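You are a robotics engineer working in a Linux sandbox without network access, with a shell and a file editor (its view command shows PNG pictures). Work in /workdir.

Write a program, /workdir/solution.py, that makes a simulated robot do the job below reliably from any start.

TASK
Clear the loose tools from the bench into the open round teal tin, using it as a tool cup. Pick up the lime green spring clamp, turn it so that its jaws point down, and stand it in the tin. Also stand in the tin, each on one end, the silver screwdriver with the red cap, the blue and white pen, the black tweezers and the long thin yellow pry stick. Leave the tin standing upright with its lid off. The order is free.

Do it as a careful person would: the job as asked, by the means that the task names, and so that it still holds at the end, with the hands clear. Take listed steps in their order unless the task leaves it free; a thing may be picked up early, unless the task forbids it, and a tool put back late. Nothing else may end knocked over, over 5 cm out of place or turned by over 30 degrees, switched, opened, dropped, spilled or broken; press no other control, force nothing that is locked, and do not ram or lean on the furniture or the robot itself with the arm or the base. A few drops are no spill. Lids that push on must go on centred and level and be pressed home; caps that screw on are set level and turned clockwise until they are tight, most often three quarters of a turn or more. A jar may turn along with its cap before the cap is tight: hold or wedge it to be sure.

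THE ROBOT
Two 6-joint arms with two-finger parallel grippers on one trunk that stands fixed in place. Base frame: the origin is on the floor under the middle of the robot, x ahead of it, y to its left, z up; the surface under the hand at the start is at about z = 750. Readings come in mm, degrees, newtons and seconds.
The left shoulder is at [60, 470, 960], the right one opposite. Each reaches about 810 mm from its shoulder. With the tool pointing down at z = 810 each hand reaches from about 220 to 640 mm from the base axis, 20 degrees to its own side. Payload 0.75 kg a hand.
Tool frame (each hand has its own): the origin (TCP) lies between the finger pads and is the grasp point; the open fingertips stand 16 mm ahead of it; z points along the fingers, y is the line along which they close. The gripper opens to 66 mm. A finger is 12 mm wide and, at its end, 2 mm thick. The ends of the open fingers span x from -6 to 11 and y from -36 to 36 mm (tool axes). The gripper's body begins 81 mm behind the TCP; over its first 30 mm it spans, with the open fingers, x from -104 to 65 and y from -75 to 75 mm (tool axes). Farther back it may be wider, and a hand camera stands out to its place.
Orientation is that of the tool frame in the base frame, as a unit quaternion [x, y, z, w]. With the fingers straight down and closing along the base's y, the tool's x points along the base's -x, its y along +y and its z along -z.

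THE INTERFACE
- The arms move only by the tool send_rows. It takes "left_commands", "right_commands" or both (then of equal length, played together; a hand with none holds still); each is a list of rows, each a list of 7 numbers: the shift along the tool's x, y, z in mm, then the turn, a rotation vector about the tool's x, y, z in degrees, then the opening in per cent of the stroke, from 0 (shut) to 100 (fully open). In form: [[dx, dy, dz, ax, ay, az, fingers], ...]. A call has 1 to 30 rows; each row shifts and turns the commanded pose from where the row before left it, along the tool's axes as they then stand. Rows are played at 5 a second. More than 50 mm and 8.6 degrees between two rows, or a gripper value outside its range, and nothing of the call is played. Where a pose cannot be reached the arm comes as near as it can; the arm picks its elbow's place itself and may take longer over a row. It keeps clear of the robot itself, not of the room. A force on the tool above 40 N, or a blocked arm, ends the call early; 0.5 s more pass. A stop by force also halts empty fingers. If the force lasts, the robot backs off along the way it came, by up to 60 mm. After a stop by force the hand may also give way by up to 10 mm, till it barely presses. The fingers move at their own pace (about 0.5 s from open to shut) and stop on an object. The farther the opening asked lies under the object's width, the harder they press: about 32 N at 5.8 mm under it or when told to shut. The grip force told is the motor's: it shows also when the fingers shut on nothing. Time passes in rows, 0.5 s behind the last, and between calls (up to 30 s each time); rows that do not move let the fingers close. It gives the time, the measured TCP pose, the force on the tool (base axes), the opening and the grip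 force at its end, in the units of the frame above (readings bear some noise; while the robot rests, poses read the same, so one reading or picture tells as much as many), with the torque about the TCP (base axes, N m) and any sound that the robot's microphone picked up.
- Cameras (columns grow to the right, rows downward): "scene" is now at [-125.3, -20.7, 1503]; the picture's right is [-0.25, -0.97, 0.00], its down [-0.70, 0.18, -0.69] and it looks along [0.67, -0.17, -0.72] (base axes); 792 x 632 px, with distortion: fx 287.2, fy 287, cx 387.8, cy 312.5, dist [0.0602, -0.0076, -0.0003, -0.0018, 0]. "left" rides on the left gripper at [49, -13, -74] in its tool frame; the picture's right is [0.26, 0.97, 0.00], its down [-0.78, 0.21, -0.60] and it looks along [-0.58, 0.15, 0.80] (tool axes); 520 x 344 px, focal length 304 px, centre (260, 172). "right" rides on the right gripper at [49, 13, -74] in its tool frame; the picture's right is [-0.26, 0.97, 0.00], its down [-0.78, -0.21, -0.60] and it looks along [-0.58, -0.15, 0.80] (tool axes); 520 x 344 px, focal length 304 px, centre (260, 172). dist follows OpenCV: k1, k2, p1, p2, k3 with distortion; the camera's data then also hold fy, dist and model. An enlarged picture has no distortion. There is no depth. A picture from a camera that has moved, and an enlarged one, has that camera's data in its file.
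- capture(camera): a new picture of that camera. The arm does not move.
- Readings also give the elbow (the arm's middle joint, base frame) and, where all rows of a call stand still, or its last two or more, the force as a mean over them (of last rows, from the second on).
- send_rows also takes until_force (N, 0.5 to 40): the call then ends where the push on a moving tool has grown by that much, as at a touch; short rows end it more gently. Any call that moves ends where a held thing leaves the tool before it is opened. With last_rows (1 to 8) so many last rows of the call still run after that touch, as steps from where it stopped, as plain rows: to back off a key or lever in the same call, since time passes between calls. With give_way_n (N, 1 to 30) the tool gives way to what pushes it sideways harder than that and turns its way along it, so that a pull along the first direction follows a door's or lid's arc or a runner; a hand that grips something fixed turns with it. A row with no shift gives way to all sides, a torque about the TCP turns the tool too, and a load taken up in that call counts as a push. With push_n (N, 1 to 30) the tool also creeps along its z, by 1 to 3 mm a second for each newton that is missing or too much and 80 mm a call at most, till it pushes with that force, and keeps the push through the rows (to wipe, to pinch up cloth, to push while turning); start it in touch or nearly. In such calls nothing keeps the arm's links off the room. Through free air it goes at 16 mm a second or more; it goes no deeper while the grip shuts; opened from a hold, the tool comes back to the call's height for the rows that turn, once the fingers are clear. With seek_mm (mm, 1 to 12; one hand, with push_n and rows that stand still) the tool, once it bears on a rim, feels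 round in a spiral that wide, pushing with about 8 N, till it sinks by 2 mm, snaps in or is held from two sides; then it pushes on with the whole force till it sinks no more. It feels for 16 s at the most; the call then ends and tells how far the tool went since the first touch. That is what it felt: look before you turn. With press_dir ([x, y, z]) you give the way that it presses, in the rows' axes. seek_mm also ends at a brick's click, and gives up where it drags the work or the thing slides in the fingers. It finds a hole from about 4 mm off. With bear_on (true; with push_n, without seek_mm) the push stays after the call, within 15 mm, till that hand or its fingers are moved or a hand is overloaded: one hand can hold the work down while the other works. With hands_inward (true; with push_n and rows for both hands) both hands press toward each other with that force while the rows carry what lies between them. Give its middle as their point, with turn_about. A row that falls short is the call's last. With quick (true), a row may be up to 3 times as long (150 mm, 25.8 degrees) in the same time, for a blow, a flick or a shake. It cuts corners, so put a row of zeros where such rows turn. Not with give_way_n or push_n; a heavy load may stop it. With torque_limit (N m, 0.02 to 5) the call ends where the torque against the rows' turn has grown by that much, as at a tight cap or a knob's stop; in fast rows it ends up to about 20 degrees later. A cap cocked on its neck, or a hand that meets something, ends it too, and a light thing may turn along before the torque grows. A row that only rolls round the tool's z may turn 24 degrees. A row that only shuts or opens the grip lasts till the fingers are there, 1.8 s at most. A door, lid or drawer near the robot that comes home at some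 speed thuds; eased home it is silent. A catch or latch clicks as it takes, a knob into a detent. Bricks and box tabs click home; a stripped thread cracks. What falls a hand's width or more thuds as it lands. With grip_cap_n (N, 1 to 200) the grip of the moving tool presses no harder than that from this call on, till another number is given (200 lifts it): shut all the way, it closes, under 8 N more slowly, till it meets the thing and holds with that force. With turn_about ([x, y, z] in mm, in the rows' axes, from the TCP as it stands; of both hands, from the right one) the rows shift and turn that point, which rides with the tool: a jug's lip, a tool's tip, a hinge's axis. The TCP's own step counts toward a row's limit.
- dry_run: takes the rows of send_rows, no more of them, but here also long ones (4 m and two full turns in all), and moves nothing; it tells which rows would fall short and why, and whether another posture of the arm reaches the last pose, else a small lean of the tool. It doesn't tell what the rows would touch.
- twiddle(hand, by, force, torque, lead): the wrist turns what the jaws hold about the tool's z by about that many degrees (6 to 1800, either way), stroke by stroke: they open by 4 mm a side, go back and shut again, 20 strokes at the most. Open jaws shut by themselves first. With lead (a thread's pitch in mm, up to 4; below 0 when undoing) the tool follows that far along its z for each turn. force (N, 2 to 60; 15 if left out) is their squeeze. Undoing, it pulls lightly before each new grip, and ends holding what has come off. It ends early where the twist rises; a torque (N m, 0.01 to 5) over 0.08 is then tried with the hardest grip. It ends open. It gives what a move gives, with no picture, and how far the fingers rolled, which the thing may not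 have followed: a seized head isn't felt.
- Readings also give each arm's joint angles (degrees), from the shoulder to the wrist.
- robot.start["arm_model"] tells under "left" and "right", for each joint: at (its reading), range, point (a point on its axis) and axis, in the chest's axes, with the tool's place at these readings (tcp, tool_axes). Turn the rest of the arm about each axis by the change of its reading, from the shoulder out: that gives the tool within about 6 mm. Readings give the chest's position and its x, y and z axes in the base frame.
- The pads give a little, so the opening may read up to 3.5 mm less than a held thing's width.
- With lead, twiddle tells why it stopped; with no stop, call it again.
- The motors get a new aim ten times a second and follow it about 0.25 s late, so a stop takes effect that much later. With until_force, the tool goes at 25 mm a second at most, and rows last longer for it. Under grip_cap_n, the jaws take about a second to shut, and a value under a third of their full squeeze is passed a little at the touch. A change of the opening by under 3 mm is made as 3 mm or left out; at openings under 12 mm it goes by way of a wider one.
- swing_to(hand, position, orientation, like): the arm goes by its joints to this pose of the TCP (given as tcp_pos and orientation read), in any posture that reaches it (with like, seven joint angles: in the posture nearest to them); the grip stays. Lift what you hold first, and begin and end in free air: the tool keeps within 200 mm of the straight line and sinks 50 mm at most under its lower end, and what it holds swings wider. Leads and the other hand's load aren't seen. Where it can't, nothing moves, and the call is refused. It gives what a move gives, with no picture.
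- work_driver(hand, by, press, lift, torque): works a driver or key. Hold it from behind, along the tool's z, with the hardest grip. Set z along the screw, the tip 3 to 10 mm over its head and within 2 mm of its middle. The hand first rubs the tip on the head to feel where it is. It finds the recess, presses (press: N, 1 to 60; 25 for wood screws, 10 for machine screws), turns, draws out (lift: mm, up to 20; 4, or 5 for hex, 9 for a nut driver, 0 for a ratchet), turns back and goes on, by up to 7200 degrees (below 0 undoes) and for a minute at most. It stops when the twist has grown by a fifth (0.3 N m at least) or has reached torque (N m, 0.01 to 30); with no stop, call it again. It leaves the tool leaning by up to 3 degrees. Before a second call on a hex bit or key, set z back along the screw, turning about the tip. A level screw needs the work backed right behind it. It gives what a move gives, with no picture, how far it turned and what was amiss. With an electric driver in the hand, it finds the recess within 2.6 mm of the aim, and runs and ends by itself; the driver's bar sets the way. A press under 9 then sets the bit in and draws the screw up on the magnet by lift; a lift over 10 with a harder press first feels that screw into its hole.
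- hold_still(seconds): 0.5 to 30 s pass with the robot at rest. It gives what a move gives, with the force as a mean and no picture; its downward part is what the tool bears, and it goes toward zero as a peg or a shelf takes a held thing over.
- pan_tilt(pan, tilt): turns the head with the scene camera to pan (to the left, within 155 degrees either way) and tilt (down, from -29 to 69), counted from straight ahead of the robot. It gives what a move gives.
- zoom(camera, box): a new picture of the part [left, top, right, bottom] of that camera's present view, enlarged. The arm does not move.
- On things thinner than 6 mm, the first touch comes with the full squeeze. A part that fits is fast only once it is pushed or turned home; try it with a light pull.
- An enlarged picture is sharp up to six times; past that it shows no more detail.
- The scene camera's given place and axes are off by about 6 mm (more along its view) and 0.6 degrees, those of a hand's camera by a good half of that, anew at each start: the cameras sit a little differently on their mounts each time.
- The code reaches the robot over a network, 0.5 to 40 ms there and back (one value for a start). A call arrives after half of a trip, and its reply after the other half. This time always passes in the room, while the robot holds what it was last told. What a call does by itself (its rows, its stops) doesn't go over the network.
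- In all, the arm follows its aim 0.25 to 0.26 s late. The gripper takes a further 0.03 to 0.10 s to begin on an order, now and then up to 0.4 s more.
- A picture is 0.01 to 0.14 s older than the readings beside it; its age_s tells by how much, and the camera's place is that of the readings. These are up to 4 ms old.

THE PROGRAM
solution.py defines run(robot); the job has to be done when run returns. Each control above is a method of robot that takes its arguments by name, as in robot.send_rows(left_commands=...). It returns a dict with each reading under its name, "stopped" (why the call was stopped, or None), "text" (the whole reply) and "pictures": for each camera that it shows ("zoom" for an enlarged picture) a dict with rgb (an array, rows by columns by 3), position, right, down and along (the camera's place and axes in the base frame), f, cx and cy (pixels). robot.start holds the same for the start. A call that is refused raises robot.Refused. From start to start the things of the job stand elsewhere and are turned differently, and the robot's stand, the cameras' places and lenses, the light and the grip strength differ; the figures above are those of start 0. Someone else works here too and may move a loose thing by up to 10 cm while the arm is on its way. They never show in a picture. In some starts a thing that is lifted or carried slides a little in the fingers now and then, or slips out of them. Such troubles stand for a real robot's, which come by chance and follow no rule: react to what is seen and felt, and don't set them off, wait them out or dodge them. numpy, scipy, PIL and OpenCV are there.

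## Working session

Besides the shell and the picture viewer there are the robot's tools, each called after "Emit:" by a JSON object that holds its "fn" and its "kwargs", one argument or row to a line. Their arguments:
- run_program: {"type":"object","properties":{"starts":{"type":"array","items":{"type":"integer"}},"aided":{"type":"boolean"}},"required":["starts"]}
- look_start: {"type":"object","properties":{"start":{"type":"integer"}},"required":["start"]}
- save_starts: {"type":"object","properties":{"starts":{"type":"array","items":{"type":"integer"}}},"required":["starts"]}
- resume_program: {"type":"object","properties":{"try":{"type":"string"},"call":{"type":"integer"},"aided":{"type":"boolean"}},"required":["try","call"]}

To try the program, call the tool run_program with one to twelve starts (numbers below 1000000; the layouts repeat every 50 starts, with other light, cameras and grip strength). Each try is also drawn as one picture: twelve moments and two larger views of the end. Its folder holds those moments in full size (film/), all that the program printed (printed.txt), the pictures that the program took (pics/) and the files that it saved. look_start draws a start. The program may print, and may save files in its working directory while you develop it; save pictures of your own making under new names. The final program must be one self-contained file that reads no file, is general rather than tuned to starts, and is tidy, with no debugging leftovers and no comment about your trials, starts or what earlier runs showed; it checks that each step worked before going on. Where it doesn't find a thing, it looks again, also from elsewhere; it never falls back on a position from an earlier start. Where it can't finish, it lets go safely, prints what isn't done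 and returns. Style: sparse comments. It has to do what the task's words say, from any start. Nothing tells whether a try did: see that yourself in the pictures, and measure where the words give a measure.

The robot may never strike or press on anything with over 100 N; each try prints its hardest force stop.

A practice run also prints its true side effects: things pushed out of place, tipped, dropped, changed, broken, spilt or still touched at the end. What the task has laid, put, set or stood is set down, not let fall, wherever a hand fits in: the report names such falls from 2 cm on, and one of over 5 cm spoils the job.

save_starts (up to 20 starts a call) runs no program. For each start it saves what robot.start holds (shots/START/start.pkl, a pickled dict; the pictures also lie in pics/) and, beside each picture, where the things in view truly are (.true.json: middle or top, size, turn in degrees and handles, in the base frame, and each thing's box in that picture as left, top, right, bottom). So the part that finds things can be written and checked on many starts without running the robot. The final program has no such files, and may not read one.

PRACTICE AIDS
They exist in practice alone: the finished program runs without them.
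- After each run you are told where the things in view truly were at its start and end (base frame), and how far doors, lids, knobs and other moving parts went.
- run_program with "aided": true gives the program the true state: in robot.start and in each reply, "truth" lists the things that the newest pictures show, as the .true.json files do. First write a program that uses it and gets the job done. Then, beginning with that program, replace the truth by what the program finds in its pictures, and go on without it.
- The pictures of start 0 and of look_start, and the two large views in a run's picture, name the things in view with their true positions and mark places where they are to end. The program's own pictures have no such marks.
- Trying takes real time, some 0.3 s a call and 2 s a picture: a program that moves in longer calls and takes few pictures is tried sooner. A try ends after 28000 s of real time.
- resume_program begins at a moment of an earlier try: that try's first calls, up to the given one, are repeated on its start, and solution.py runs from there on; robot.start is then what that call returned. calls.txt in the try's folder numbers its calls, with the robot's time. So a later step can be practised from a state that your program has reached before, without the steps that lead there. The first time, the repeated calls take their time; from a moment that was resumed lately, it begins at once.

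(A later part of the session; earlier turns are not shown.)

Emit:
{"fn": "run_program", "kwargs": {
  "starts": [103,110,112,113,115,117],
  "aided": true
}}

```text
start 103: the program ran to its end; ended at 734 s after 602 calls; force stops 0; side effects: none; picture: runs/034_start103/film.png
truly, at the start (base frame, mm): lime spring clamp middle [497.0, -146.0, 755.0], turned -34.0 degrees; teal tin top [587.0, 116.0, 754.0], turned 78.0 degrees; red capped screwdriver middle [400.0, 186.0, 755.0], turned 144.0 degrees; blue pen middle [505.0, -41.0, 755.0], turned -165.0 degrees; black tweezers middle [550.0, 230.0, 754.0], turned 142.0 degrees; yellow pry stick middle [427.0, 342.0, 752.0], turned 146.0 degrees; clamp arm middle [488.0, -159.0, 755.0], turned to -0.0 degrees (shut 0.0, open 28.0); red capped screwdriver swivel middle [347.0, 224.0, 755.0], turned to -0.1 degrees (shut 0.0, open 360.0); glue brush middle [620.0, -112.0, 754.0], turned -90.0 degrees; teal tin middle [587.0, 116.0, 781.0], turned 78.0 degrees; test button middle [645.0, -25.0, 773.0], slid to -0.0 (shut 0.0, open 2.0); black tweezers leg middle [553.0, 233.0, 754.0], turned to -0.0 degrees (shut 0.0, open 4.0); teal tin lid middle [550.0, 330.0, 755.0], turned -90.0 degrees; logic board middle [635.0, -210.0, 751.0], turned -86.0 degrees; speaker tester middle [675.0, 5.0, 763.0], turned -90.0 degrees; heat dial middle [653.0, 114.0, 779.0], turned to 0.0 degrees (shut 0.0, open 180.0)
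truly, at the end (base frame, mm): lime spring clamp middle [597.0, 109.0, 791.0], turned -43.0 degrees; teal tin top [586.0, 116.0, 754.0], turned 78.0 degrees; red capped screwdriver middle [595.0, 130.0, 803.0], turned 18.0 degrees; blue pen middle [593.0, 138.0, 818.0], turned -167.0 degrees; black tweezers middle [597.0, 119.0, 800.0], turned 9.0 degrees; yellow pry stick middle [601.0, 125.0, 805.0], turned 17.0 degrees; squeezed glue tube middle [498.0, 594.0, 757.0], turned -90.0 degrees; teal tin lid middle [550.0, 330.0, 755.0], turned -90.0 degrees; pink pick middle [592.0, 620.0, 761.0], turned -28.0 degrees; right white box middle [592.0, 631.0, 778.0], turned -93.0 degrees; blue test board middle [623.0, 494.0, 757.0], turned -45.0 degrees; white film scrap middle [522.0, 740.0, 763.0], turned -60.0 degrees; curing button middle [670.0, -490.0, 813.0], slid to -0.0 (shut 0.0, open 2.0); large foam tray middle [521.0, 748.0, 761.0], turned -95.0 degrees; removed phone display middle [624.0, 669.0, 807.0], turned -128.0 degrees; white tablet frame middle [511.0, 753.0, 753.0], turned -96.0 degrees
truly, parts that move: clamp arm turns from 0 (shut) to 28 (open) degrees: -0 at the start, -0 to 28 on the way, -0 at the end; red capped screwdriver swivel turns from 0 (shut) to 360 (open) degrees: -0.1 at the start, -9.8 to 27.9 on the way, 24.9 at the end; test button slides from 0 (shut) to 2 (open) mm: -0 at the start, -0 to -0 on the way, -0 at the end; black tweezers leg turns from 0 (shut) to 4 (open) degrees: -0 at the start, -0 to 3.9 on the way, -0 at the end; heat dial turns from 0 (shut) to 180 (open) degrees: 0 at the start, 0 to 0 on the way, 0 at the end; curing button slides from 0 (shut) to 2 (open) mm: -0 at the start, -0 to -0 on the way, -0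 at the end; cleaner start button slides from 0 (shut) to 2 (open) mm: -0 at the start, -0 to -0 on the way, -0 at the end; heating plate switch turns from -9 (shut) to 9 (open) degrees: -9 at the start, -9 to -9 on the way, -9 at the end
stick: it is not in the fingers
screwdriver: it is not in the fingers
pen: it is not where it was

start 110: the program ran to its end; ended at 638 s after 510 calls; force stops 0; side effects: stick yellow on the floor; picture: runs/034_start110/film.png
truly, at the start (base frame, mm): lime spring clamp middle [501.0, -20.0, 755.0], turned 178.0 degrees; teal tin top [460.0, 63.0, 754.0], turned 91.0 degrees; red capped screwdriver middle [447.0, 140.0, 755.0], turned -23.0 degrees; blue pen middle [465.0, -143.0, 755.0], turned 3.0 degrees; black tweezers middle [458.0, 325.0, 754.0], turned 46.0 degrees; yellow pry stick middle [371.0, 130.0, 752.0], turned -81.0 degrees; teal tin middle [460.0, 63.0, 781.0], turned 91.0 degrees; clamp arm middle [501.0, -4.0, 755.0], turned to -0.0 degrees (shut 0.0, open 28.0); red capped screwdriver swivel middle [506.0, 114.0, 755.0], turned to -0.0 degrees (shut 0.0, open 360.0); glue brush middle [620.0, -112.0, 754.0], turned -90.0 degrees; black tweezers leg middle [461.0, 321.0, 754.0], turned to -0.0 degrees (shut 0.0, open 4.0); test button middle [645.0, -25.0, 773.0], slid to -0.0 (shut 0.0, open 2.0); logic board middle [635.0, -210.0, 751.0], turned -86.0 degrees; speaker tester middle [675.0, 5.0, 763.0], turned -90.0 degrees; teal tin lid middle [550.0, 330.0, 755.0], turned -90.0 degrees; logic board middle [635.0, -285.0, 751.0], turned -95.0 degrees
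truly, at the end (base frame, mm): lime spring clamp middle [448.0, 77.0, 793.0], turned 60.0 degrees; teal tin top [458.0, 64.0, 754.0], turned 93.0 degrees; red capped screwdriver middle [457.0, 64.0, 809.0], turned 73.0 degrees; blue pen middle [479.0, 60.0, 813.0], turned -165.0 degrees; black tweezers middle [468.0, 65.0, 798.0], turned -167.0 degrees; small glue cap middle [425.0, 629.0, 751.0], turned -90.0 degrees; squeezed glue tube middle [498.0, 594.0, 757.0], turned -90.0 degrees; teal tin lid middle [550.0, 330.0, 755.0], turned -90.0 degrees; pink pick middle [592.0, 620.0, 761.0], turned -28.0 degrees; right white box middle [592.0, 631.0, 778.0], turned -93.0 degrees; blue test board middle [623.0, 494.0, 757.0], turned -45.0 degrees; white film scrap middle [522.0, 740.0, 763.0], turned -60.0 degrees; curing button middle [670.0, -490.0, 813.0], slid to -0.0 (shut 0.0, open 2.0); large foam tray middle [521.0, 748.0, 761.0], turned -95.0 degrees; removed phone display middle [624.0, 669.0, 807.0], turned -128.0 degrees; white tablet frame middle [511.0, 753.0, 753.0], turned -96.0 degrees
truly, parts that move: clamp arm turns from 0 (shut) to 28 (open) degrees: -0 at the start, -0 to 28 on the way, -0 at the end; red capped screwdriver swivel turns from 0 (shut) to 360 (open) degrees: -0 at the start, -1 to 1.1 on the way, 1.1 at the end; black tweezers leg turns from 0 (shut) to 4 (open) degrees: -0 at the start, -0 to 3.9 on the way, -0 at the end; test button slides from 0 (shut) to 2 (open) mm: -0 at the start, -0 to -0 on the way, -0 at the end; curing button slides from 0 (shut) to 2 (open) mm: -0 at the start, -0 to -0 on the way, -0 at the end; heat dial turns from 0 (shut) to 180 (open) degrees: 0 at the start, 0 to 0 on the way, 0 at the end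; heating plate switch turns from -9 (shut) to 9 (open) degrees: -9 at the start, -9 to -9 on the way, -9 at the end; cleaner start button slides from 0 (shut) to 2 (open) mm: -0 at the start, -0 to -0 on the way, -0 at the end
clamp: it is not in the fingers
stick: it is not in the fingers
Not done: standing the stick in the tin.

start 112: the program ran to its end; ended at 742 s after 613 calls; force stops 0; side effects: none; picture: runs/034_start112/film.png
truly, at the start (base frame, mm): lime spring clamp middle [493.0, -3.0, 755.0], turned -1.0 degrees; teal tin top [507.0, 143.0, 754.0], turned -90.0 degrees; red capped screwdriver middle [348.0, 189.0, 755.0], turned -48.0 degrees; blue pen middle [387.0, -172.0, 755.0], turned 7.0 degrees; black tweezers middle [472.0, 193.0, 754.0], turned 0.0 degrees; yellow pry stick middle [374.0, 310.0, 752.0], turned 15.0 degrees; teal tin lid middle [500.0, 330.0, 755.0], turned -90.0 degrees; black tweezers leg middle [472.0, 189.0, 754.0], turned to -0.0 degrees (shut 0.0, open 4.0); red capped screwdriver swivel middle [391.0, 141.0, 755.0], turned to -0.0 degrees (shut 0.0, open 360.0); teal tin middle [507.0, 143.0, 781.0], turned -90.0 degrees; heating plate switch middle [613.0, 260.0, 782.0], turned to -9.0 degrees (shut -9.0, open 9.0); clamp arm middle [493.0, -19.0, 755.0], turned to -0.0 degrees (shut 0.0, open 28.0); shielded earpiece speaker middle [597.0, 330.0, 754.0], turned -88.0 degrees; clear mixed flex bag middle [623.0, 332.0, 754.0]; slim earpiece speaker middle [625.0, 331.0, 753.0], turned -91.0 degrees; blue test board middle [573.0, 494.0, 757.0], turned -44.0 degrees
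truly, at the end (base frame, mm): lime spring clamp middle [513.0, 133.0, 791.0], turned -72.0 degrees; teal tin top [504.0, 143.0, 754.0], turned -91.0 degrees; red capped screwdriver middle [519.0, 148.0, 803.0], turned -24.0 degrees; blue pen middle [520.0, 160.0, 817.0], turned 171.0 degrees; black tweezers middle [515.0, 139.0, 799.0], turned 159.0 degrees; yellow pry stick middle [509.0, 137.0, 807.0], turned -26.0 degrees; squeezed glue tube middle [448.0, 594.0, 757.0], turned -90.0 degrees; teal tin lid middle [500.0, 330.0, 755.0], turned -90.0 degrees; pink pick middle [542.0, 620.0, 761.0], turned -28.0 degrees; right white box middle [542.0, 632.0, 778.0], turned -93.0 degrees; blue test board middle [573.0, 494.0, 757.0], turned -44.0 degrees; curing button middle [620.0, -490.0, 813.0], slid to -0.0 (shut 0.0, open 2.0); removed phone display middle [574.0, 669.0, 807.0], turned -128.0 degrees; white film scrap middle [471.0, 740.0, 763.0], turned -60.0 degrees; glue pot lid middle [588.0, -353.0, 766.0], turned -90.0 degrees; large foam tray middle [471.0, 749.0, 761.0], turned -95.0 degrees
truly, parts that move: black tweezers leg turns from 0 (shut) to 4 (open) degrees: -0 at the start, -0 to 3.9 on the way, -0 at the end; red capped screwdriver swivel turns from 0 (shut) to 360 (open) degrees: -0 at the start, -22.4 to 7.4 on the way, -0.1 at the end; heating plate switch turns from -9 (shut) to 9 (open) degrees: -9 at the start, -9 to -9 on the way, -9 at the end; clamp arm turns from 0 (shut) to 28 (open) degrees: -0 at the start, -0 to 28 on the way, -0 at the end; curing button slides from 0 (shut) to 2 (open) mm: -0 at the start, -0 to -0 on the way, -0 at the end; test button slides from 0 (shut) to 2 (open) mm: -0 at the start, -0 to -0 on the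 way, -0 at the end; heat dial turns from 0 (shut) to 180 (open) degrees: 0 at the start, 0 to 0 on the way, 0 at the end; cleaner start button slides from 0 (shut) to 2 (open) mm: -0 at the start, -0 to -0 on the way, -0 at the end
clamp: it is not where it was
screwdriver: it is not in the fingers
pen: it is not in the fingers

start 113: the program ran to its end; ended at 726 s after 617 calls; force stops 1, the hardest at 40 N; side effects: none; picture: runs/034_start113/film.png
truly, at the start (base frame, mm): lime spring clamp middle [509.0, -127.0, 755.0], turned -11.0 degrees; teal tin top [413.0, 84.0, 754.0], turned 123.0 degrees; red capped screwdriver middle [330.0, 20.0, 755.0], turned 84.0 degrees; blue pen middle [402.0, -76.0, 755.0], turned 165.0 degrees; black tweezers middle [464.0, 169.0, 754.0], turned -163.0 degrees; yellow pry stick middle [343.0, 339.0, 752.0], turned -16.0 degrees; teal tin middle [413.0, 84.0, 781.0], turned 123.0 degrees; clamp arm middle [506.0, -142.0, 755.0], turned to -0.0 degrees (shut 0.0, open 28.0); black tweezers leg middle [463.0, 173.0, 754.0], turned to -0.0 degrees (shut 0.0, open 4.0); teal tin lid middle [500.0, 330.0, 755.0], turned -90.0 degrees; test button middle [595.0, -25.0, 773.0], slid to -0.0 (shut 0.0, open 2.0); glue brush middle [570.0, -112.0, 754.0], turned -90.0 degrees; heating plate switch middle [613.0, 260.0, 782.0], turned to -9.0 degrees (shut -9.0, open 9.0); speaker tester middle [625.0, 5.0, 763.0], turned -90.0 degrees; heat dial middle [603.0, 114.0, 779.0], turned to 0.0 degrees (shut 0.0, open 180.0); logic board middle [585.0, -210.0, 751.0], turned -86.0 degrees
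truly, at the end (base frame, mm): lime spring clamp middle [404.0, 96.0, 792.0], turned 78.0 degrees; red capped screwdriver middle [394.0, 89.0, 804.0], turned 109.0 degrees; blue pen middle [418.0, 78.0, 818.0], turned -117.0 degrees; black tweezers middle [419.0, 82.0, 798.0], turned -175.0 degrees; yellow pry stick middle [425.0, 78.0, 803.0], turned 8.0 degrees; squeezed glue tube middle [448.0, 594.0, 757.0], turned -90.0 degrees; teal tin lid middle [500.0, 330.0, 755.0], turned -90.0 degrees; pink pick middle [542.0, 620.0, 761.0], turned -28.0 degrees; right white box middle [542.0, 631.0, 778.0], turned -93.0 degrees; blue test board middle [573.0, 494.0, 757.0], turned -45.0 degrees; curing button middle [620.0, -490.0, 813.0], slid to -0.0 (shut 0.0, open 2.0); removed phone display middle [574.0, 669.0, 807.0], turned -128.0 degrees; white film scrap middle [472.0, 740.0, 763.0], turned -60.0 degrees; large foam tray middle [471.0, 748.0, 761.0], turned -95.0 degrees; white tablet frame middle [461.0, 753.0, 753.0], turned -96.0 degrees; glue pot lid middle [588.0, -353.0, 766.0], turned -90.0 degrees
truly, parts that move: clamp arm turns from 0 (shut) to 28 (open) degrees: -0 at the start, -0 to 28 on the way, -0 at the end; black tweezers leg turns from 0 (shut) to 4 (open) degrees: -0 at the start, -0 to 3.9 on the way, -0 at the end; test button slides from 0 (shut) to 2 (open) mm: -0 at the start, -0 to -0 on the way, -0 at the end; heating plate switch turns from -9 (shut) to 9 (open) degrees: -9 at the start, -9 to -9 on the way, -9 at the end; heat dial turns from 0 (shut) to 180 (open) degrees: 0 at the start, 0 to 0 on the way, 0 at the end; curing button slides from 0 (shut) to 2 (open) mm: -0 at the start, -0 to -0 on the way, -0 at the end;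 cleaner lid turns from 0 (shut) to 105 (open) degrees: -0 at the start, -0 to -0 on the way, -0 at the end; curing drawer slides from 0 (shut) to 150 (open) mm: 0 at the start, 0 to 0 on the way, 0 at the end
clamp: it is not where it was
screwdriver: it is not in the fingers
pen: it is not in the fingers

start 115: the program ran to its end; ended at 498 s after 402 calls; force stops 0; side effects: driver red is still touched; driver red cap is still touched; driver red was dropped, not set down; picture: runs/034_start115/film.png
truly, at the start (base frame, mm): lime spring clamp middle [599.0, -165.0, 755.0], turned -85.0 degrees; teal tin top [529.0, 52.0, 754.0], turned 136.0 degrees; red capped screwdriver middle [428.0, 35.0, 755.0], turned 118.0 degrees; blue pen middle [431.0, -106.0, 755.0], turned -81.0 degrees; black tweezers middle [600.0, 171.0, 754.0], turned -50.0 degrees; yellow pry stick middle [439.0, 365.0, 752.0], turned 91.0 degrees; red capped screwdriver swivel middle [397.0, 92.0, 755.0], turned to -1.1 degrees (shut 0.0, open 360.0); teal tin middle [529.0, 52.0, 781.0], turned 136.0 degrees; teal tin lid middle [600.0, 330.0, 755.0], turned -90.0 degrees; clamp arm middle [583.0, -167.0, 755.0], turned to -0.0 degrees (shut 0.0, open 28.0); black tweezers leg middle [596.0, 168.0, 754.0], turned to -0.0 degrees (shut 0.0, open 4.0); heating plate switch middle [713.0, 260.0, 782.0], turned to -9.0 degrees (shut -9.0, open 9.0); glue brush middle [670.0, -112.0, 754.0], turned -90.0 degrees; shielded earpiece speaker middle [697.0, 330.0, 754.0], turned -88.0 degrees; test button middle [695.0, -25.0, 773.0], slid to -0.0 (shut 0.0, open 2.0); heat dial middle [703.0, 114.0, 779.0], turned to 0.0 degrees (shut 0.0, open 180.0)
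truly, at the end (base frame, mm): lime spring clamp middle [519.0, 64.0, 793.0], turned 71.0 degrees; teal tin top [528.0, 52.0, 754.0], turned 135.0 degrees; blue pen middle [545.0, 39.0, 813.0], turned -169.0 degrees; black tweezers middle [538.0, 49.0, 798.0], turned -174.0 degrees; yellow pry stick middle [543.0, 45.0, 803.0], turned 8.0 degrees; small glue cap middle [475.0, 629.0, 751.0], turned -90.0 degrees; squeezed glue tube middle [548.0, 594.0, 757.0], turned -90.0 degrees; teal tin lid middle [600.0, 330.0, 755.0], turned -90.0 degrees; pink pick middle [642.0, 620.0, 761.0], turned -28.0 degrees; right white box middle [642.0, 632.0, 778.0], turned -93.0 degrees; large foam tray middle [571.0, 749.0, 761.0], turned -95.0 degrees; white tablet frame middle [561.0, 753.0, 753.0], turned -96.0 degrees; blue test board middle [673.0, 494.0, 757.0], turned -44.0 degrees
truly, parts that move: red capped screwdriver swivel turns from 0 (shut) to 360 (open) degrees: -1.1 at the start, -7.3 to -1.1 on the way, -5.2 at the end; clamp arm turns from 0 (shut) to 28 (open) degrees: -0 at the start, -0 to 28 on the way, -0 at the end; black tweezers leg turns from 0 (shut) to 4 (open) degrees: -0 at the start, -0 to 3.9 on the way, -0 at the end; heating plate switch turns from -9 (shut) to 9 (open) degrees: -9 at the start, -9 to -9 on the way, -9 at the end; test button slides from 0 (shut) to 2 (open) mm: -0 at the start, -0 to -0 on the way, -0 at the end; heat dial turns from 0 (shut) to 180 (open) degrees: 0 at the start, 0 to 0 on the way, 0 at the end; cleaner start button slides from 0 (shut) to 2 (open) mm: -0 at the start, -0 to -0 on the way, -0 at the end; curing button slides from 0 (shut) to 2 (open) mm: -0 at the start, -0 to -0 on the way, -0 at the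 end
tweezers: it is not in the fingers
screwdriver: it is not in the fingers
Not done: standing the screwdriver in the tin.

start 117: the program ran to its end; ended at 632 s after 509 calls; force stops 0; side effects: none; picture: runs/034_start117/film.png
truly, at the start (base frame, mm): lime spring clamp middle [447.0, -181.0, 755.0], turned 0.0 degrees; teal tin top [429.0, 47.0, 754.0], turned -102.0 degrees; red capped screwdriver middle [357.0, 27.0, 755.0], turned 89.0 degrees; blue pen middle [426.0, -115.0, 755.0], turned -158.0 degrees; black tweezers middle [506.0, 186.0, 754.0], turned 148.0 degrees; yellow pry stick middle [418.0, 118.0, 752.0], turned 178.0 degrees; black tweezers leg middle [508.0, 190.0, 754.0], turned to -0.0 degrees (shut 0.0, open 4.0); clamp arm middle [447.0, -198.0, 755.0], turned to -0.0 degrees (shut 0.0, open 28.0); teal tin lid middle [500.0, 330.0, 755.0], turned -90.0 degrees; heating plate switch middle [613.0, 260.0, 782.0], turned to -9.0 degrees (shut -9.0, open 9.0); teal tin middle [429.0, 47.0, 781.0], turned -102.0 degrees; heat dial middle [603.0, 114.0, 779.0], turned to 0.0 degrees (shut 0.0, open 180.0); shielded earpiece speaker middle [597.0, 330.0, 754.0], turned -88.0 degrees; clear mixed flex bag middle [623.0, 332.0, 754.0]; slim earpiece speaker middle [625.0, 331.0, 753.0], turned -91.0 degrees; glue brush middle [570.0, -112.0, 754.0], turned -90.0 degrees
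truly, at the end (base frame, mm): lime spring clamp middle [416.0, 61.0, 793.0], turned 73.0 degrees; teal tin top [428.0, 48.0, 754.0], turned -101.0 degrees; red capped screwdriver middle [441.0, 49.0, 802.0], turned 24.0 degrees; blue pen middle [449.0, 43.0, 815.0], turned 30.0 degrees; black tweezers middle [436.0, 56.0, 798.0], turned 26.0 degrees; yellow pry stick middle [426.0, 57.0, 810.0], turned 26.0 degrees; squeezed glue tube middle [448.0, 594.0, 757.0], turned -90.0 degrees; teal tin lid middle [500.0, 330.0, 755.0], turned -90.0 degrees; pink pick middle [542.0, 620.0, 761.0], turned -28.0 degrees; right white box middle [542.0, 631.0, 778.0], turned -93.0 degrees; blue test board middle [573.0, 494.0, 757.0], turned -45.0 degrees; curing button middle [620.0, -490.0, 813.0], slid to -0.0 (shut 0.0, open 2.0); removed phone display middle [574.0, 669.0, 807.0], turned -128.0 degrees; white film scrap middle [472.0, 740.0, 763.0], turned -60.0 degrees; large foam tray middle [471.0, 748.0, 761.0], turned -95.0 degrees; glue pot lid middle [588.0, -353.0, 766.0], turned -90.0 degrees
truly, parts that move: black tweezers leg turns from 0 (shut) to 4 (open) degrees: -0 at the start, -0 to 3.9 on the way, -0 at the end; clamp arm turns from 0 (shut) to 28 (open) degrees: -0 at the start, -0 to 28 on the way, -0 at the end; heating plate switch turns from -9 (shut) to 9 (open) degrees: -9 at the start, -9 to -9 on the way, -9 at the end; heat dial turns from 0 (shut) to 180 (open) degrees: 0 at the start, 0 to 0 on the way, 0 at the end; test button slides from 0 (shut) to 2 (open) mm: -0 at the start, -0 to -0 on the way, -0 at the end; cleaner lid turns from 0 (shut) to 105 (open) degrees: -0 at the start, -0 to -0 on the way, -0 at the end; curing button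 slides from 0 (shut) to 2 (open) mm: -0 at the start, -0 to -0 on the way, -0 at the end; cleaner start button slides from 0 (shut) to 2 (open) mm: -0 at the start, -0 to -0 on the way, -0 at the end
tweezers: it is not in the fingers
stick: it is not where it was
screwdriver: it is not in the fingers
```

```bash
cd /workdir && ls && cat build.sh && wc -l src/*.py && ls runs | tail -20
```

```text
__pycache__
build.sh
chk.py
ds.py
ed.py
ev.py
fe.py
final_030.py
lay.py
lg.sh
mont.py
mv.py
mv2.py
ok.py
ortho.py
pics
plat.py
runs
shots
show.py
solution.py
src
src_025
src_029
start0
sv.py
t1.py
t10.py
t11.py
t12.py
t13.py
t14.py
t15.py
t16.py
t17.py
t18.py
t19.py
t2.py
t20.py
t21.py
t22.py
t23.py
t24.py
t25.py
t26.py
t27.py
t28.py
t29.py
t3.py
t30.py
t31.py
t32.py
t4.py
t5.py
t6.py
t7.py
t8.py
t9.py
tc.py
tplan.py
tplan2.py
tt.py
tv.py
v
#!/bin/sh
cd /workdir; cat src/kin.py src/plan.py src/arm.py src/cam.py src/see.py src/job.py > solution.py
[ "$1" = final ] || cat src/dbg.py >> solution.py
python -m pyflakes solution.py 2>/dev/null; python -m py_compile solution.py
    99 src/arm.py
   133 src/cam.py
    88 src/cam_old.py
   104 src/dbg.py
    21 src/exp.py
    31 src/inject.py
   369 src/job.py
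   131 src/kin.py
   420 src/plan.py
   366 src/plan_old.py
   171 src/proto.py
   344 src/see.py
    41 src/t1.py
    51 src/t2.py
  2369 total
030_start76
030_start80
030_start81
030_start83
031_start100
031_start101
031_start102
031_start103
031_start104
031_start105
031_start106
031_start107
031_start108
031_start109
034_start103
034_start110
034_start112
034_start113
034_start115
034_start117
```

```bash
cd /workdir && cat src/job.py
```

```text
# ---------------------------------------------------------------- the job

class Setback(Exception):
    """A step did not work out; the job goes on from a fresh look at the bench."""


class Rethink(Exception):
    """What the hand has seen calls for a new plan."""


class Job:
    def __init__(self, robot):
        self.robot, self.bench = robot, Bench()
        self.arms = {hand: Arm(robot, hand) for hand in SIDE}
        self.scene, self.scene_shift, self.shifts = None, np.zeros(3), []
        self.casts = {camera: [] for camera in ("scene", *SIDE)}
        self.misaim = {hand: np.zeros(3) for hand in SIDE}
        self.misses = dict.fromkeys(TOOLS, 0)
        self.unseen = set()
        self.taken = None

    def other(self, arm):
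        return self.arms["left" if arm.hand == "right" else "right"]

    def travel(self, arm, q, grasp=None):
        """Takes the arm to a posture, with the tool of that grasp or else with open fingers."""
        other = self.other(arm)
        for _ in range(3):
            width, load = (arm.width, grasp.load()) if grasp else (66, None)
            path = route(self.bench, arm.hand, arm.q, q, width, load, arm_balls(other.hand, other.q))
            arrived = arm.follow(path, None if grasp else 66)
            if grasp:
                self.check_hold(arm)
            if arrived:
                return
            arm.line(arm.p + 40 * UP, fresh=True)
        raise Setback("the arm is hindered")

    def park(self, arm):
        if np.abs(arm.q - PARK).max() > 5:
            self.travel(arm, PARK)
            arm.resync()

    def check_hold(self, arm):
        if arm.width < 1.0:
            self.taken = None
            raise Setback("it is not in the fingers")

    def photo(self, arm):
        view = View(self.robot.capture(camera=arm.hand)["pictures"][arm.hand], self.casts[arm.hand])
        view.hide_fingers(arm)
        return view

    def look_ahead(self):
        """The head camera's error is taken to be the mean of the shifts at which the hands have found the tools."""
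        self.scene_shift = sum(self.shifts, np.zeros(3)) / (len(self.shifts) + 0.2)
        self.scene = View(self.robot.capture(camera="scene")["pictures"]["scene"], self.casts["scene"], self.scene_shift)

    def zoom(self, centre, half):
        uv = self.scene.project(box_corners(np.asarray(centre, float), np.asarray(half, float)))
        low, high = uv.min(0), uv.max(0)
        size = np.clip(max((high - low) / self.scene.size), 1 / 7, 1) * self.scene.size
        corner = np.clip((low + high - size) / 2, 0, self.scene.size - size)
        reply = self.robot.zoom(camera="scene", box=[int(v) for v in (*corner, *(corner + size))])
        return View(reply["pictures"]["zoom"], self.casts["scene"], self.scene_shift)

    def further_views(self):
        """Pictures of the outskirts of the work area, then from the hands, which see behind things."""
        for x, y in ((620, -420), (680, 60), (620, 520), (380, -480), (380, 560)):
            yield self.zoom((x, y, BENCH), (190, 250, 0))
        if self.bench.room is None:
            return
        for hand, y in (("right", -300), ("right", -100), ("left", 100), ("left", 350)):
            arm = self.arms[hand]
            outward = unit([480, y, 0] - SHOULDER[hand] * [1, 1, 0])
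            R = turn("z", bearing(outward) + 180) @ turn("x", 180) @ turn("y", 8)
            self.travel(arm, ik(hand, np.array([480, y, BENCH + 220]) - 60 * outward, R))
            view = self.photo(arm)
            self.park(arm)
            yield view

    def move_tin(self, place):
        for tool in self.bench.standing.values():
            tool.foot = tool.foot + place - self.bench.tin
        self.bench.tin = place

    def find_tin(self, views):
        place, value = max((tin_near([view], spots_of(view, "teal", TIN_RIM, 4000)) for view in views), key=lambda f: f[1])
        found = value > 0.36 or value > 0.2 and self.bench.tin is not None and np.linalg.norm(place - self.bench.tin) < 15
        if found:
            self.move_tin(place)
        return found

    def find_tools(self, views):
        """Seeks all the tools on the bench; looks further while one is in doubt, or seen neither there nor in the tin."""
        bench = self.bench
        free = ndimage.maximum_filter(bench.room, 13) > 20
        best = {name: 0.55 if name in bench.standing and name not in self.unseen else 0.42 for name in TOOLS}
        for count, view in enumerate(itertools.chain(views, self.further_views()), 1):
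            hide_tin(bench, view)
            for name in best:
                tool, value = lying_anywhere(view, name, lambda p: chart_value(free, p))
                if value > best[name]:
                    best[name], bench.lying[name] = value, tool
                    bench.standing.pop(name, None)
            if count >= len(views):
                best = {name: value for name, value in best.items() if value < 0.55 and (name not in bench.standing or name in self.unseen)}
                if not best:
                    break

    def survey(self):
        bench = self.bench
        self.look_ahead()
        views = [self.zoom((480, y, BENCH), (205, 260, 0)) for y in (-170, 280)]
        if not (self.find_tin(views) or any(self.find_tin([view]) for view in self.further_views())):
            return False
        for view in views:
            hide_tin(bench, view)
        lid, value = max(map(find_lid, views), key=lambda f: f[1])
        bench.lid, bench.lying = lid if value > 0.6 else None, {}
        draw_charts(bench, self.scene)
        self.find_tools(views)
        draw_charts(bench, self.scene)
        return True

    def pick(self, grasp, tool):
        arm = self.arms[grasp.hand]
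        p, R = grasp.pose(tool)
        self.travel(arm, ik(arm.hand, p + 50 * UP, R))
        seen, value = lying_near([self.photo(arm)], tool, 16, 6)
        shift = grasp.pose(seen)[0] - p
        if value < 0.11 or np.linalg.norm(shift) > 45 or seen.axis @ tool.axis < 0.95:
            raise Setback("it is not where it was")
        self.shifts.append(self.scene_shift + shift)
        if len(self.shifts) == 1 and np.linalg.norm(shift) > 12:
            raise Rethink
        for _ in range(3):
            p, R = grasp.pose(seen)
            if not in_range(ik(arm.hand, p, R) - [0, 0, 4, 0, 0, 0]):
                raise Setback("it is out of reach that way")
            arm.line(p + 24 * UP, R, step=10, opening=grasp.opening)
            arm.line(p + 16 * UP, R, step=5)
            seen, value = lying_near([self.photo(arm)], seen, 5, 2.5)
            p = grasp.pose(seen)[0]
            astray = np.linalg.norm((p - arm.p)[:2])
            if value < 0.11 or astray < 4:
                break
        if value < 0.11 or astray > 9:
            raise Setback("the hand is not over it")
        # Closing in two stages centres the tool, and lets the fingertips settle on the bench beside it.
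        arm.feel(p - 18 * UP)
        light_touch = arm.lag() - 3
        arm.grip(arm.opening, 1, rise=3)
        arm.grip(max(14, grasp.opening - 0.5 * abs(grasp.skew) - 14), 2)
        arm.feel(p - 18 * UP)
        arm.grip(arm.opening, 1, rise=np.clip(arm.lag() - light_touch, 3, 8))
        arm.grip(0, 5)
        self.taken = (grasp, arm.p, arm.R)
        arm.line(arm.p + 50 * UP, step=10, fresh=True)
        self.check_hold(arm)

    def lay(self, grasp, p, R):
        arm = self.arms[grasp.hand]
        self.travel(arm, ik(arm.hand, p + 45 * UP, R), grasp)
        arm.line(p + 12 * UP, R, step=10)
        arm.feel(p - 14 * UP)
        arm.grip(0, 2, rise=12)
        arm.grip(max(grasp.opening, arm.width + 16), 3)
        self.taken = None
        arm.line(arm.p + 50 * UP, step=12, fresh=True)

    def relay(self, grasp, tool, spot):
        self.pick(grasp, tool)
        self.lay(grasp, *grasp.laying_pose(spot))

    def tin_zoom(self, tin):
        return self.zoom(tin + [10, 0, 135], (45, 60, 135))

    def watch(self, arm):
        """Looks at the tin and its contents with the head and with the free hand; returns both views."""
        bench = self.bench
        spot = bench.tin
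        scene = self.tin_zoom(spot)
        if not self.find_tin([scene]):
            if not self.find_tin([self.zoom(spot + [0, 0, 30], (150, 150, 30))]):
                raise Setback("the tin is not in sight")
        if np.linalg.norm(bench.tin - spot) > 20:
            return None
        target = bench.tin + [0, 0, 92]
        for _ in range(3):
            q = watch_posture(bench, arm.hand, target + self.misaim[arm.hand])
            if q is None:
                break
            if np.abs(q - arm.q).max() > 3:
                self.travel(arm, q)
            side = self.photo(arm)
            position, axes = side.position, side.axes
            if align_on_tin(side, bench.tin) < 0.35:
                self.misaim[arm.hand] = RANDOM.normal(size=3) * 20
                continue
            misaim = position + axes @ side.axes.T @ (target - side.position) - target
            change, self.misaim[arm.hand] = misaim - self.misaim[arm.hand], misaim
            if np.linalg.norm(np.cross(change, unit(target - position))) < 25:
                self.check_contents([scene, side])
                return [scene, side], spot
        raise Setback("the free hand does not see the tin")

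    def check_contents(self, views):
        for name, tool in self.bench.standing.items():
            seen, value = standing_near(views, tool, self.bench.tin, 8)
            self.unseen.discard(name)
            if value > SEEN_IN_TIN[name]:
                self.bench.standing[name] = seen
            else:
                self.unseen.add(name)

    def look_in_again(self):
        """Looks into the tin with each hand in turn, while a tool has not been seen there."""
        for arm in self.arms.values():
            doubtful = self.unseen & set(self.bench.standing)
            if doubtful:
                self.watch(arm)
                self.unseen &= doubtful
                self.park(arm)

    def waiting_pose(self, grasp):
        """The held tool upright beside the tin, higher than all that is in it."""
        azimuth = AZIMUTHS[azimuth_costs(self.bench, grasp).argmin()]
        R = grasp.upright(azimuth, np.array([10.0, 0, 0]))
        foot = self.bench.tin * [1, 1, 0] - 75 * heading(SIDE[grasp.hand] * azimuth) + (self.bench.top() + 32) * UP
        return ik(grasp.hand, foot - R @ grasp.foot, R)

    def measure_hold(self, grasp, earlier, spot, off, askew):
        """Corrects the grasp's idea of where the tool hangs, from both cameras."""
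        arm = self.arms[grasp.hand]
        self.check_hold(arm)
        views = [view.since(old, spot) for view, old in zip([self.tin_zoom(spot), self.photo(self.other(arm))], earlier)]
        tin, value = tin_near(views, self.bench.tin[None])
        if value < 0.25 or np.linalg.norm(tin - self.bench.tin) > 5:
            return False
        for wider in (1, 2.5):
            tool, value = held_near(views, grasp.hanging(arm.p, arm.R), grasp.reach, self.bench.tin, wider * off, wider * askew)
            if value > (0.12 if tool.name == "screwdriver" else 0.2):
                grasp.foot, grasp.toward = arm.R.T @ (tool.foot - arm.p), -arm.R.T @ tool.rise
                return True
        return False

    def lower_in(self, grasp, earlier, spot, blocked):
        """One try at the floor of the tin; returns whether the tool's foot got there."""
        arm, bench = self.arms[grasp.hand], self.bench
        high = bench.top() + 30

        def foot():
            return arm.p + arm.R @ grasp.foot

        def hold_at(z, step):
            arm.line(floor + rise * (z - TIN_FLOOR) / rise[2] - R @ grasp.foot, R, step)

        floor, R, rise = way_in(bench, grasp, blocked)
        hold_at(high, 20)
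        if not self.measure_hold(grasp, earlier, spot, 12, 5):
            return False
        floor, R, rise = way_in(bench, grasp, blocked)
        hold_at(high - 3, 12)
        hold_at(TIN_RIM + 24, 10)
        if self.measure_hold(grasp, earlier, spot, 3, 2):
            hold_at(foot()[2] - 3, 8)
            # The clamp is so short that the fingers would reach the rim if it were pressed to the floor.
            arm.feel(floor + (9 if grasp.name == "clamp" else -13) * rise, rise, grasp.foot, 3.0)
            self.check_hold(arm)
            if foot()[2] < TIN_FLOOR + min(10 + 2 * len(blocked), 16):
                return True
            blocked.append(foot())
        arm.line(arm.p + rise * (high - foot()[2]) / rise[2], step=10, fresh=True)
        return False

    def stand(self, grasp, tool):
        arm, bench = self.arms[grasp.hand], self.bench
        self.pick(grasp, tool)
        blocked = []
        for _ in range(10):
            self.travel(arm, self.waiting_pose(grasp), grasp)
            watched = self.watch(self.other(arm))
            if watched and self.lower_in(grasp, *watched, blocked):
                break
        else:
            raise Setback("no way into the tin was found")
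        bench.standing[tool.name] = grasp.hanging(arm.p, arm.R)
        del bench.lying[tool.name]
        arm.grip(0, 2, rise=10)
        arm.grip(40 if tool.name == "clamp" else arm.width + 18, 4)
        self.taken = None
        # A rising finger could lift the screwdriver out again by its cap.
        back = 45 * unit(arm.R[:, 2] * [-1, -1, 0]) if tool.name == "screwdriver" else 25 * UP - 30 * arm.R[:, 2]
        arm.line(arm.p + back, step=8, fresh=True)
        arm.line(arm.p - 45 * arm.R[:, 2] + 30 * UP)
        self.watch(self.other(arm))

    def next_step(self, name):
        """Stands the tool in the tin, or else moves it, or one that a fuller tin would hem in, to a better place."""
        bench, tool, misses = self.bench, self.bench.lying[name], self.misses[name]
        for later in bench.lying.values():
            if name != "clamp" and later is not tool and not self.misses[later.name] and hemmed_in(bench, later):
                cost, grasp, spot = best_relay(bench, later, True)
                if grasp:
                    return later.name, lambda: self.relay(grasp, later, spot)
        for spare in (8, 1, -7):
            final = best_final(bench, tool, misses=misses, spare=spare)
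            cost, grasp, spot = (np.inf, None, None) if final and final.cost < 3.5 else best_relay(bench, tool, misses=misses, spare=spare)
            if final and final.cost < cost + 2:
                return name, lambda: self.stand(final, tool)
            if grasp:
                return name, lambda: self.relay(grasp, tool, spot)
        return name, None

    def clear_hands(self):
        """Lays a tool still in hand back where it was taken, and parks both arms."""
        if self.taken:
            self.park(self.other(self.arms[self.taken[0].hand]))
            try:
                self.lay(*self.taken)
            except Setback:
                pass
        for arm in sorted(self.arms.values(), key=lambda a: -SIDE[a.hand] * a.p[1]):
            if arm.p[2] < BENCH + 40:
                arm.line(arm.p + 40 * UP, step=10, fresh=True)
            self.park(arm)

    def run(self):
        for arm in self.arms.values():
            arm.follow(joint_path(arm.hand, [arm.q, PARK]), 66)
        self.robot.pan_tilt(pan=5, tilt=50)
        for _ in range(30):
            if not self.survey():
                print("The tin is not to be seen standing on the bench.")
                break
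            to_do = [name for name in TOOLS if name in self.bench.lying and self.misses[name] < 6]
            if not to_do:
                self.look_in_again()
                break
            name, step = self.next_step(min(to_do, key=lambda n: self.misses[n] // 3))
            try:
                if step is None:
                    raise Setback("no hand can get at it")
                step()
            except Rethink:
                pass
            except Setback as setback:
                self.misses[name] += 1
                print(f"{name}: {setback}")
            self.clear_hands()

    def report(self):
        for name in TOOLS:
            if name not in self.bench.standing:
                print(f"Not done: standing the {name} in the tin.")
            elif name in self.unseen:
                print(f"In doubt: stood the {name} in the tin, but the last look did not confirm it.")


def run(robot):
    job = Job(robot)
    try:
        job.run()
    except (Setback, robot.Refused) as trouble:
        print(f"Stopped: {trouble}")
    job.report()
```

```bash
cd /workdir && cat src/inject.py && cat src/arm.py && cat runs/034_start115/printed.txt | head -50; python ev.py runs/034_start115 runs/034_start113 runs/034_start110
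```

```text
# ---- injected troubles (practice only)
_stand, _pick, _wait = Job.stand, Job.pick, Job.waiting_pose
def trouble(job, name):
    if 'troubles' not in STATE:
        rng = STATE['rng'] = np.random.default_rng(int(abs(job.robot.start['left_tcp_pos'][0]) * 10))
        STATE['troubles'] = dict(zip(TOOLS, rng.permutation(['lift', 'carry', 'moved', 'tin', 'slide'])))
        log('TROUBLES', STATE['troubles'])
    return STATE['troubles'].get(name)
def stand(job, grasp, tool):
    kind = trouble(job, tool.name); STATE['now'] = STATE['troubles'].pop(tool.name, None); rng = STATE['rng']
    if kind == 'moved':
        for _ in range(50):
            fake = Lying(tool.name, tool.middle + rng.uniform(20, 90) * heading(rng.uniform(0, 360)), heading(bearing(tool.axis) + rng.uniform(-25, 25)))
            p, R = grasp.pose(fake)
            if in_range(ik(grasp.hand, p, R), 3) and hand_gap(job.bench, p, R, 66) > 15: break
        log('INJECT moved', fake.middle - tool.middle); tool = fake
    _stand(job, grasp, tool)
def pick(job, grasp, tool):
    _pick(job, grasp, tool); kind = STATE.get('now'); arm = job.arms[grasp.hand]; rng = STATE['rng'] if kind else None
    STATE['now'] = None
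    if kind == 'lift':
        log('INJECT lift'); arm.grip(30 + arm.width, 3); arm.grip(0, 4)
    if kind == 'carry':
        log('INJECT carry'); q = job.waiting_pose(grasp); job.travel(arm, arm.q + rng.uniform(0.2, 0.7) * (q - arm.q), grasp); arm.grip(30 + arm.width, 3); arm.grip(0, 4)
    if kind == 'tin':
        d = rng.uniform(40, 95) * heading(rng.uniform(100, 260)); log('INJECT tin', d); job.move_tin(job.bench.tin + d)
    if kind == 'slide':
        a, s = rng.choice([-1, 1]) * rng.uniform(8, 18), rng.uniform(-10, 10); log('INJECT slide', a, s)
        grasp.toward = turn('y', a) @ grasp.toward; grasp.foot = FINGERTIP + turn('y', a) @ (grasp.foot - FINGERTIP) + s * grasp.toward
Job.stand, Job.pick = stand, pick


# ---------------------------------------------------------------- arms

class Arm:
    """Moves one arm, leading each joint by as much as friction makes it lag."""

    def __init__(self, robot, hand):
        self.robot, self.hand = robot, hand
        self.read(robot.start)
        self.command = (self.p, self.R)
        self.sense = np.zeros(6)
        self.opening = 66.0

    def read(self, reply):
        self.p = np.array(reply[self.hand + "_tcp_pos"], float)
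        self.R = Rotation.from_quat(reply[self.hand + "_orientation"]).as_matrix()
        self.q = ik(self.hand, self.p, self.R)
        self.force = np.array(reply[self.hand + "_force"], float)
        self.width = reply[self.hand + "_grip_width"]

    def lead(self, q, sense):
        reach = np.linalg.norm((arm_frames(self.hand, q)[1] - SHOULDER[self.hand])[:2])
        return sense * np.array([0.15, 0.72 if sense[1] > 0 else 0.1 + 0.0034 * reach, 0.35, 0.2, 0.3, 0.2])

    def send(self, poses, opening=None):
        """Plays commanded poses; returns whether they all ran."""
        if opening is not None:
            self.opening = opening
        rows, ends = [], []
        p0, R0 = self.command
        for p, R in poses:
            twist = spin_of(R0.T @ R)
            n = int(max(np.linalg.norm(p - p0) / 48, np.linalg.norm(twist) / 8.4)) + 1
            for i in range(n):
                shift = (R0 @ spin(twist * i / n)).T @ (p - p0) / n
                rows.append([*map(float, shift), *map(float, twist / n), float(np.clip(self.opening / 0.66, 0, 100))])
                ends.append((p0 + (p - p0) * (i + 1) / n, R0 @ spin(twist * (i + 1) / n)))
            p0, R0 = p, R
        for i in range(0, len(rows), 30):
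            reply = self.robot.send_rows(**{self.hand + "_commands": rows[i:i + 30]})
            self.read(reply)
            self.command = ends[min(i + 30, len(rows)) - 1]
            if reply["stopped"] or "short by" in reply["text"]:
                self.command, self.sense = (self.p, self.R), np.zeros(6)
                return False
        return True

    def follow(self, path, opening=None, fresh=False):
        trim = np.clip(ik(self.hand, *self.command) - self.q - self.lead(self.q, self.sense), -0.6, 0.6) * (not fresh)
        poses, turning_point, before = [], self.q, self.sense
        for q in path:
            moved = np.abs(q - turning_point) > 0.07
            self.sense = np.where(moved, np.sign(q - turning_point), self.sense)
            turning_point = np.where(moved, q, turning_point)
            kept = trim * (self.sense == before) * np.exp(-np.abs(q - self.q) / 12)
            poses.append(fk(self.hand, q + self.lead(q, self.sense) + kept))
        return self.send(poses, opening)

    def line(self, p, R=None, step=20.0, opening=None, fresh=False):
        R = self.R if R is None else R
        twist = spin_of(R @ self.R.T)
        n = int(max(np.linalg.norm(p - self.p) / step, np.linalg.norm(twist) / (0.25 * step))) + 1
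        parts = np.linspace(0, 1, n + 1)[1:, None]
        path = ik(self.hand, self.p + parts * (p - self.p), spin(parts * twist) @ self.R)
        return self.follow(path, opening, fresh)

    def lag(self):
        return self.p[2] - self.command[0][2]

    def resync(self):
        """Makes up for any drift between the robot's commanded pose and the one kept here."""
        p, R = fk(self.hand, self.q + self.lead(self.q, self.sense))
        if np.linalg.norm(self.command[0] - p) > 7 or np.linalg.norm(spin_of(self.command[1] @ R.T)) > 1.5:
            self.command = (p, R)

    def grip(self, opening, rows, rise=0.0):
        """Sets the fingers. A small rise of the command takes weight off the hand without lifting it."""
        if not self.send([(self.command[0] + rise * UP, self.command[1])] * rows, opening):
            self.send([self.command] * rows)

    def feel(self, end, rise=UP, point=np.zeros(3), step=2.0):
        """Leads a point of the tool frame down the line that rises from end, until something holds the hand back."""
        self.line(self.p - step * rise)
        lags, forces, steered = [], [], np.zeros(3)
        for _ in range(8 + int((self.p + self.R @ point - end) @ rise / step)):
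            offset = self.p + self.R @ point - end
            if offset[2] < 0:
                return
            lags.append(self.lag())
            forces.append(self.force[2])
            steer = np.clip(steered - 0.45 * (offset - rise * offset[2] / rise[2]), -7, 7) - steered
            steered += steer
            if not self.send([(self.command[0] - step * rise + steer, self.command[1])]):
                return
            behind = self.lag() - np.median(lags[-6:])
            harder = self.force[2] - np.median(forces[-6:])
            if len(lags) > 1 and (behind > 1 and harder > 3 or behind > 7):
                return
tweezers: it is not in the fingers
screwdriver: it is not in the fingers
Not done: standing the screwdriver in the tin.
034_start115 claR claR z8 tweL [[110 lift]] <<114:it is not in the fingers>> tweL z4 stiL [[210 tin [-40.6 16.8 0.0]]] z4 scrL [[286 carry]] <<290:it is not in the fingers>> [[311 moved [-20.0 -8.4 0.0]]] penL z3 <380:sti 0.02> t=498
034_start113 relay claR <10:resync> relay claR [[50 moved [-70.3 -36.5 0.0]]] claR <52:near -0.07> <<52:it is not where it was>> claR z8 relay tweL tweL [[177 slide -10.51 1.47]] z2 stiL [[249 tin [-55.3 -55.8 0.0]]] z2 relay scrL scrL [[364 lift]] <<367:it is not in the fingers>> scrL z3 penL [[471 carry]] <<475:it is not in the fingers>> relay penR <<497:STOP (right hand): the force on the tool passed its limit>> <514:resync> penL <572:notin 11> z12 t=726
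034_start110 relay claR relay claR claR [[75 lift]] <<78:it is not in the fingers>> claR z5 tweL [[174 slide -16.37 0.53]] z0 stiL [[247 carry]] <<251:it is not in the fingers>> relay scrL [[328 moved [1.1 -25.3 0.0]]] scrL z6 penR <421:near 0.24> [[441 tin [-78.0 30.2 0.0]]] <447:scr 0.06> z1 t=638
```

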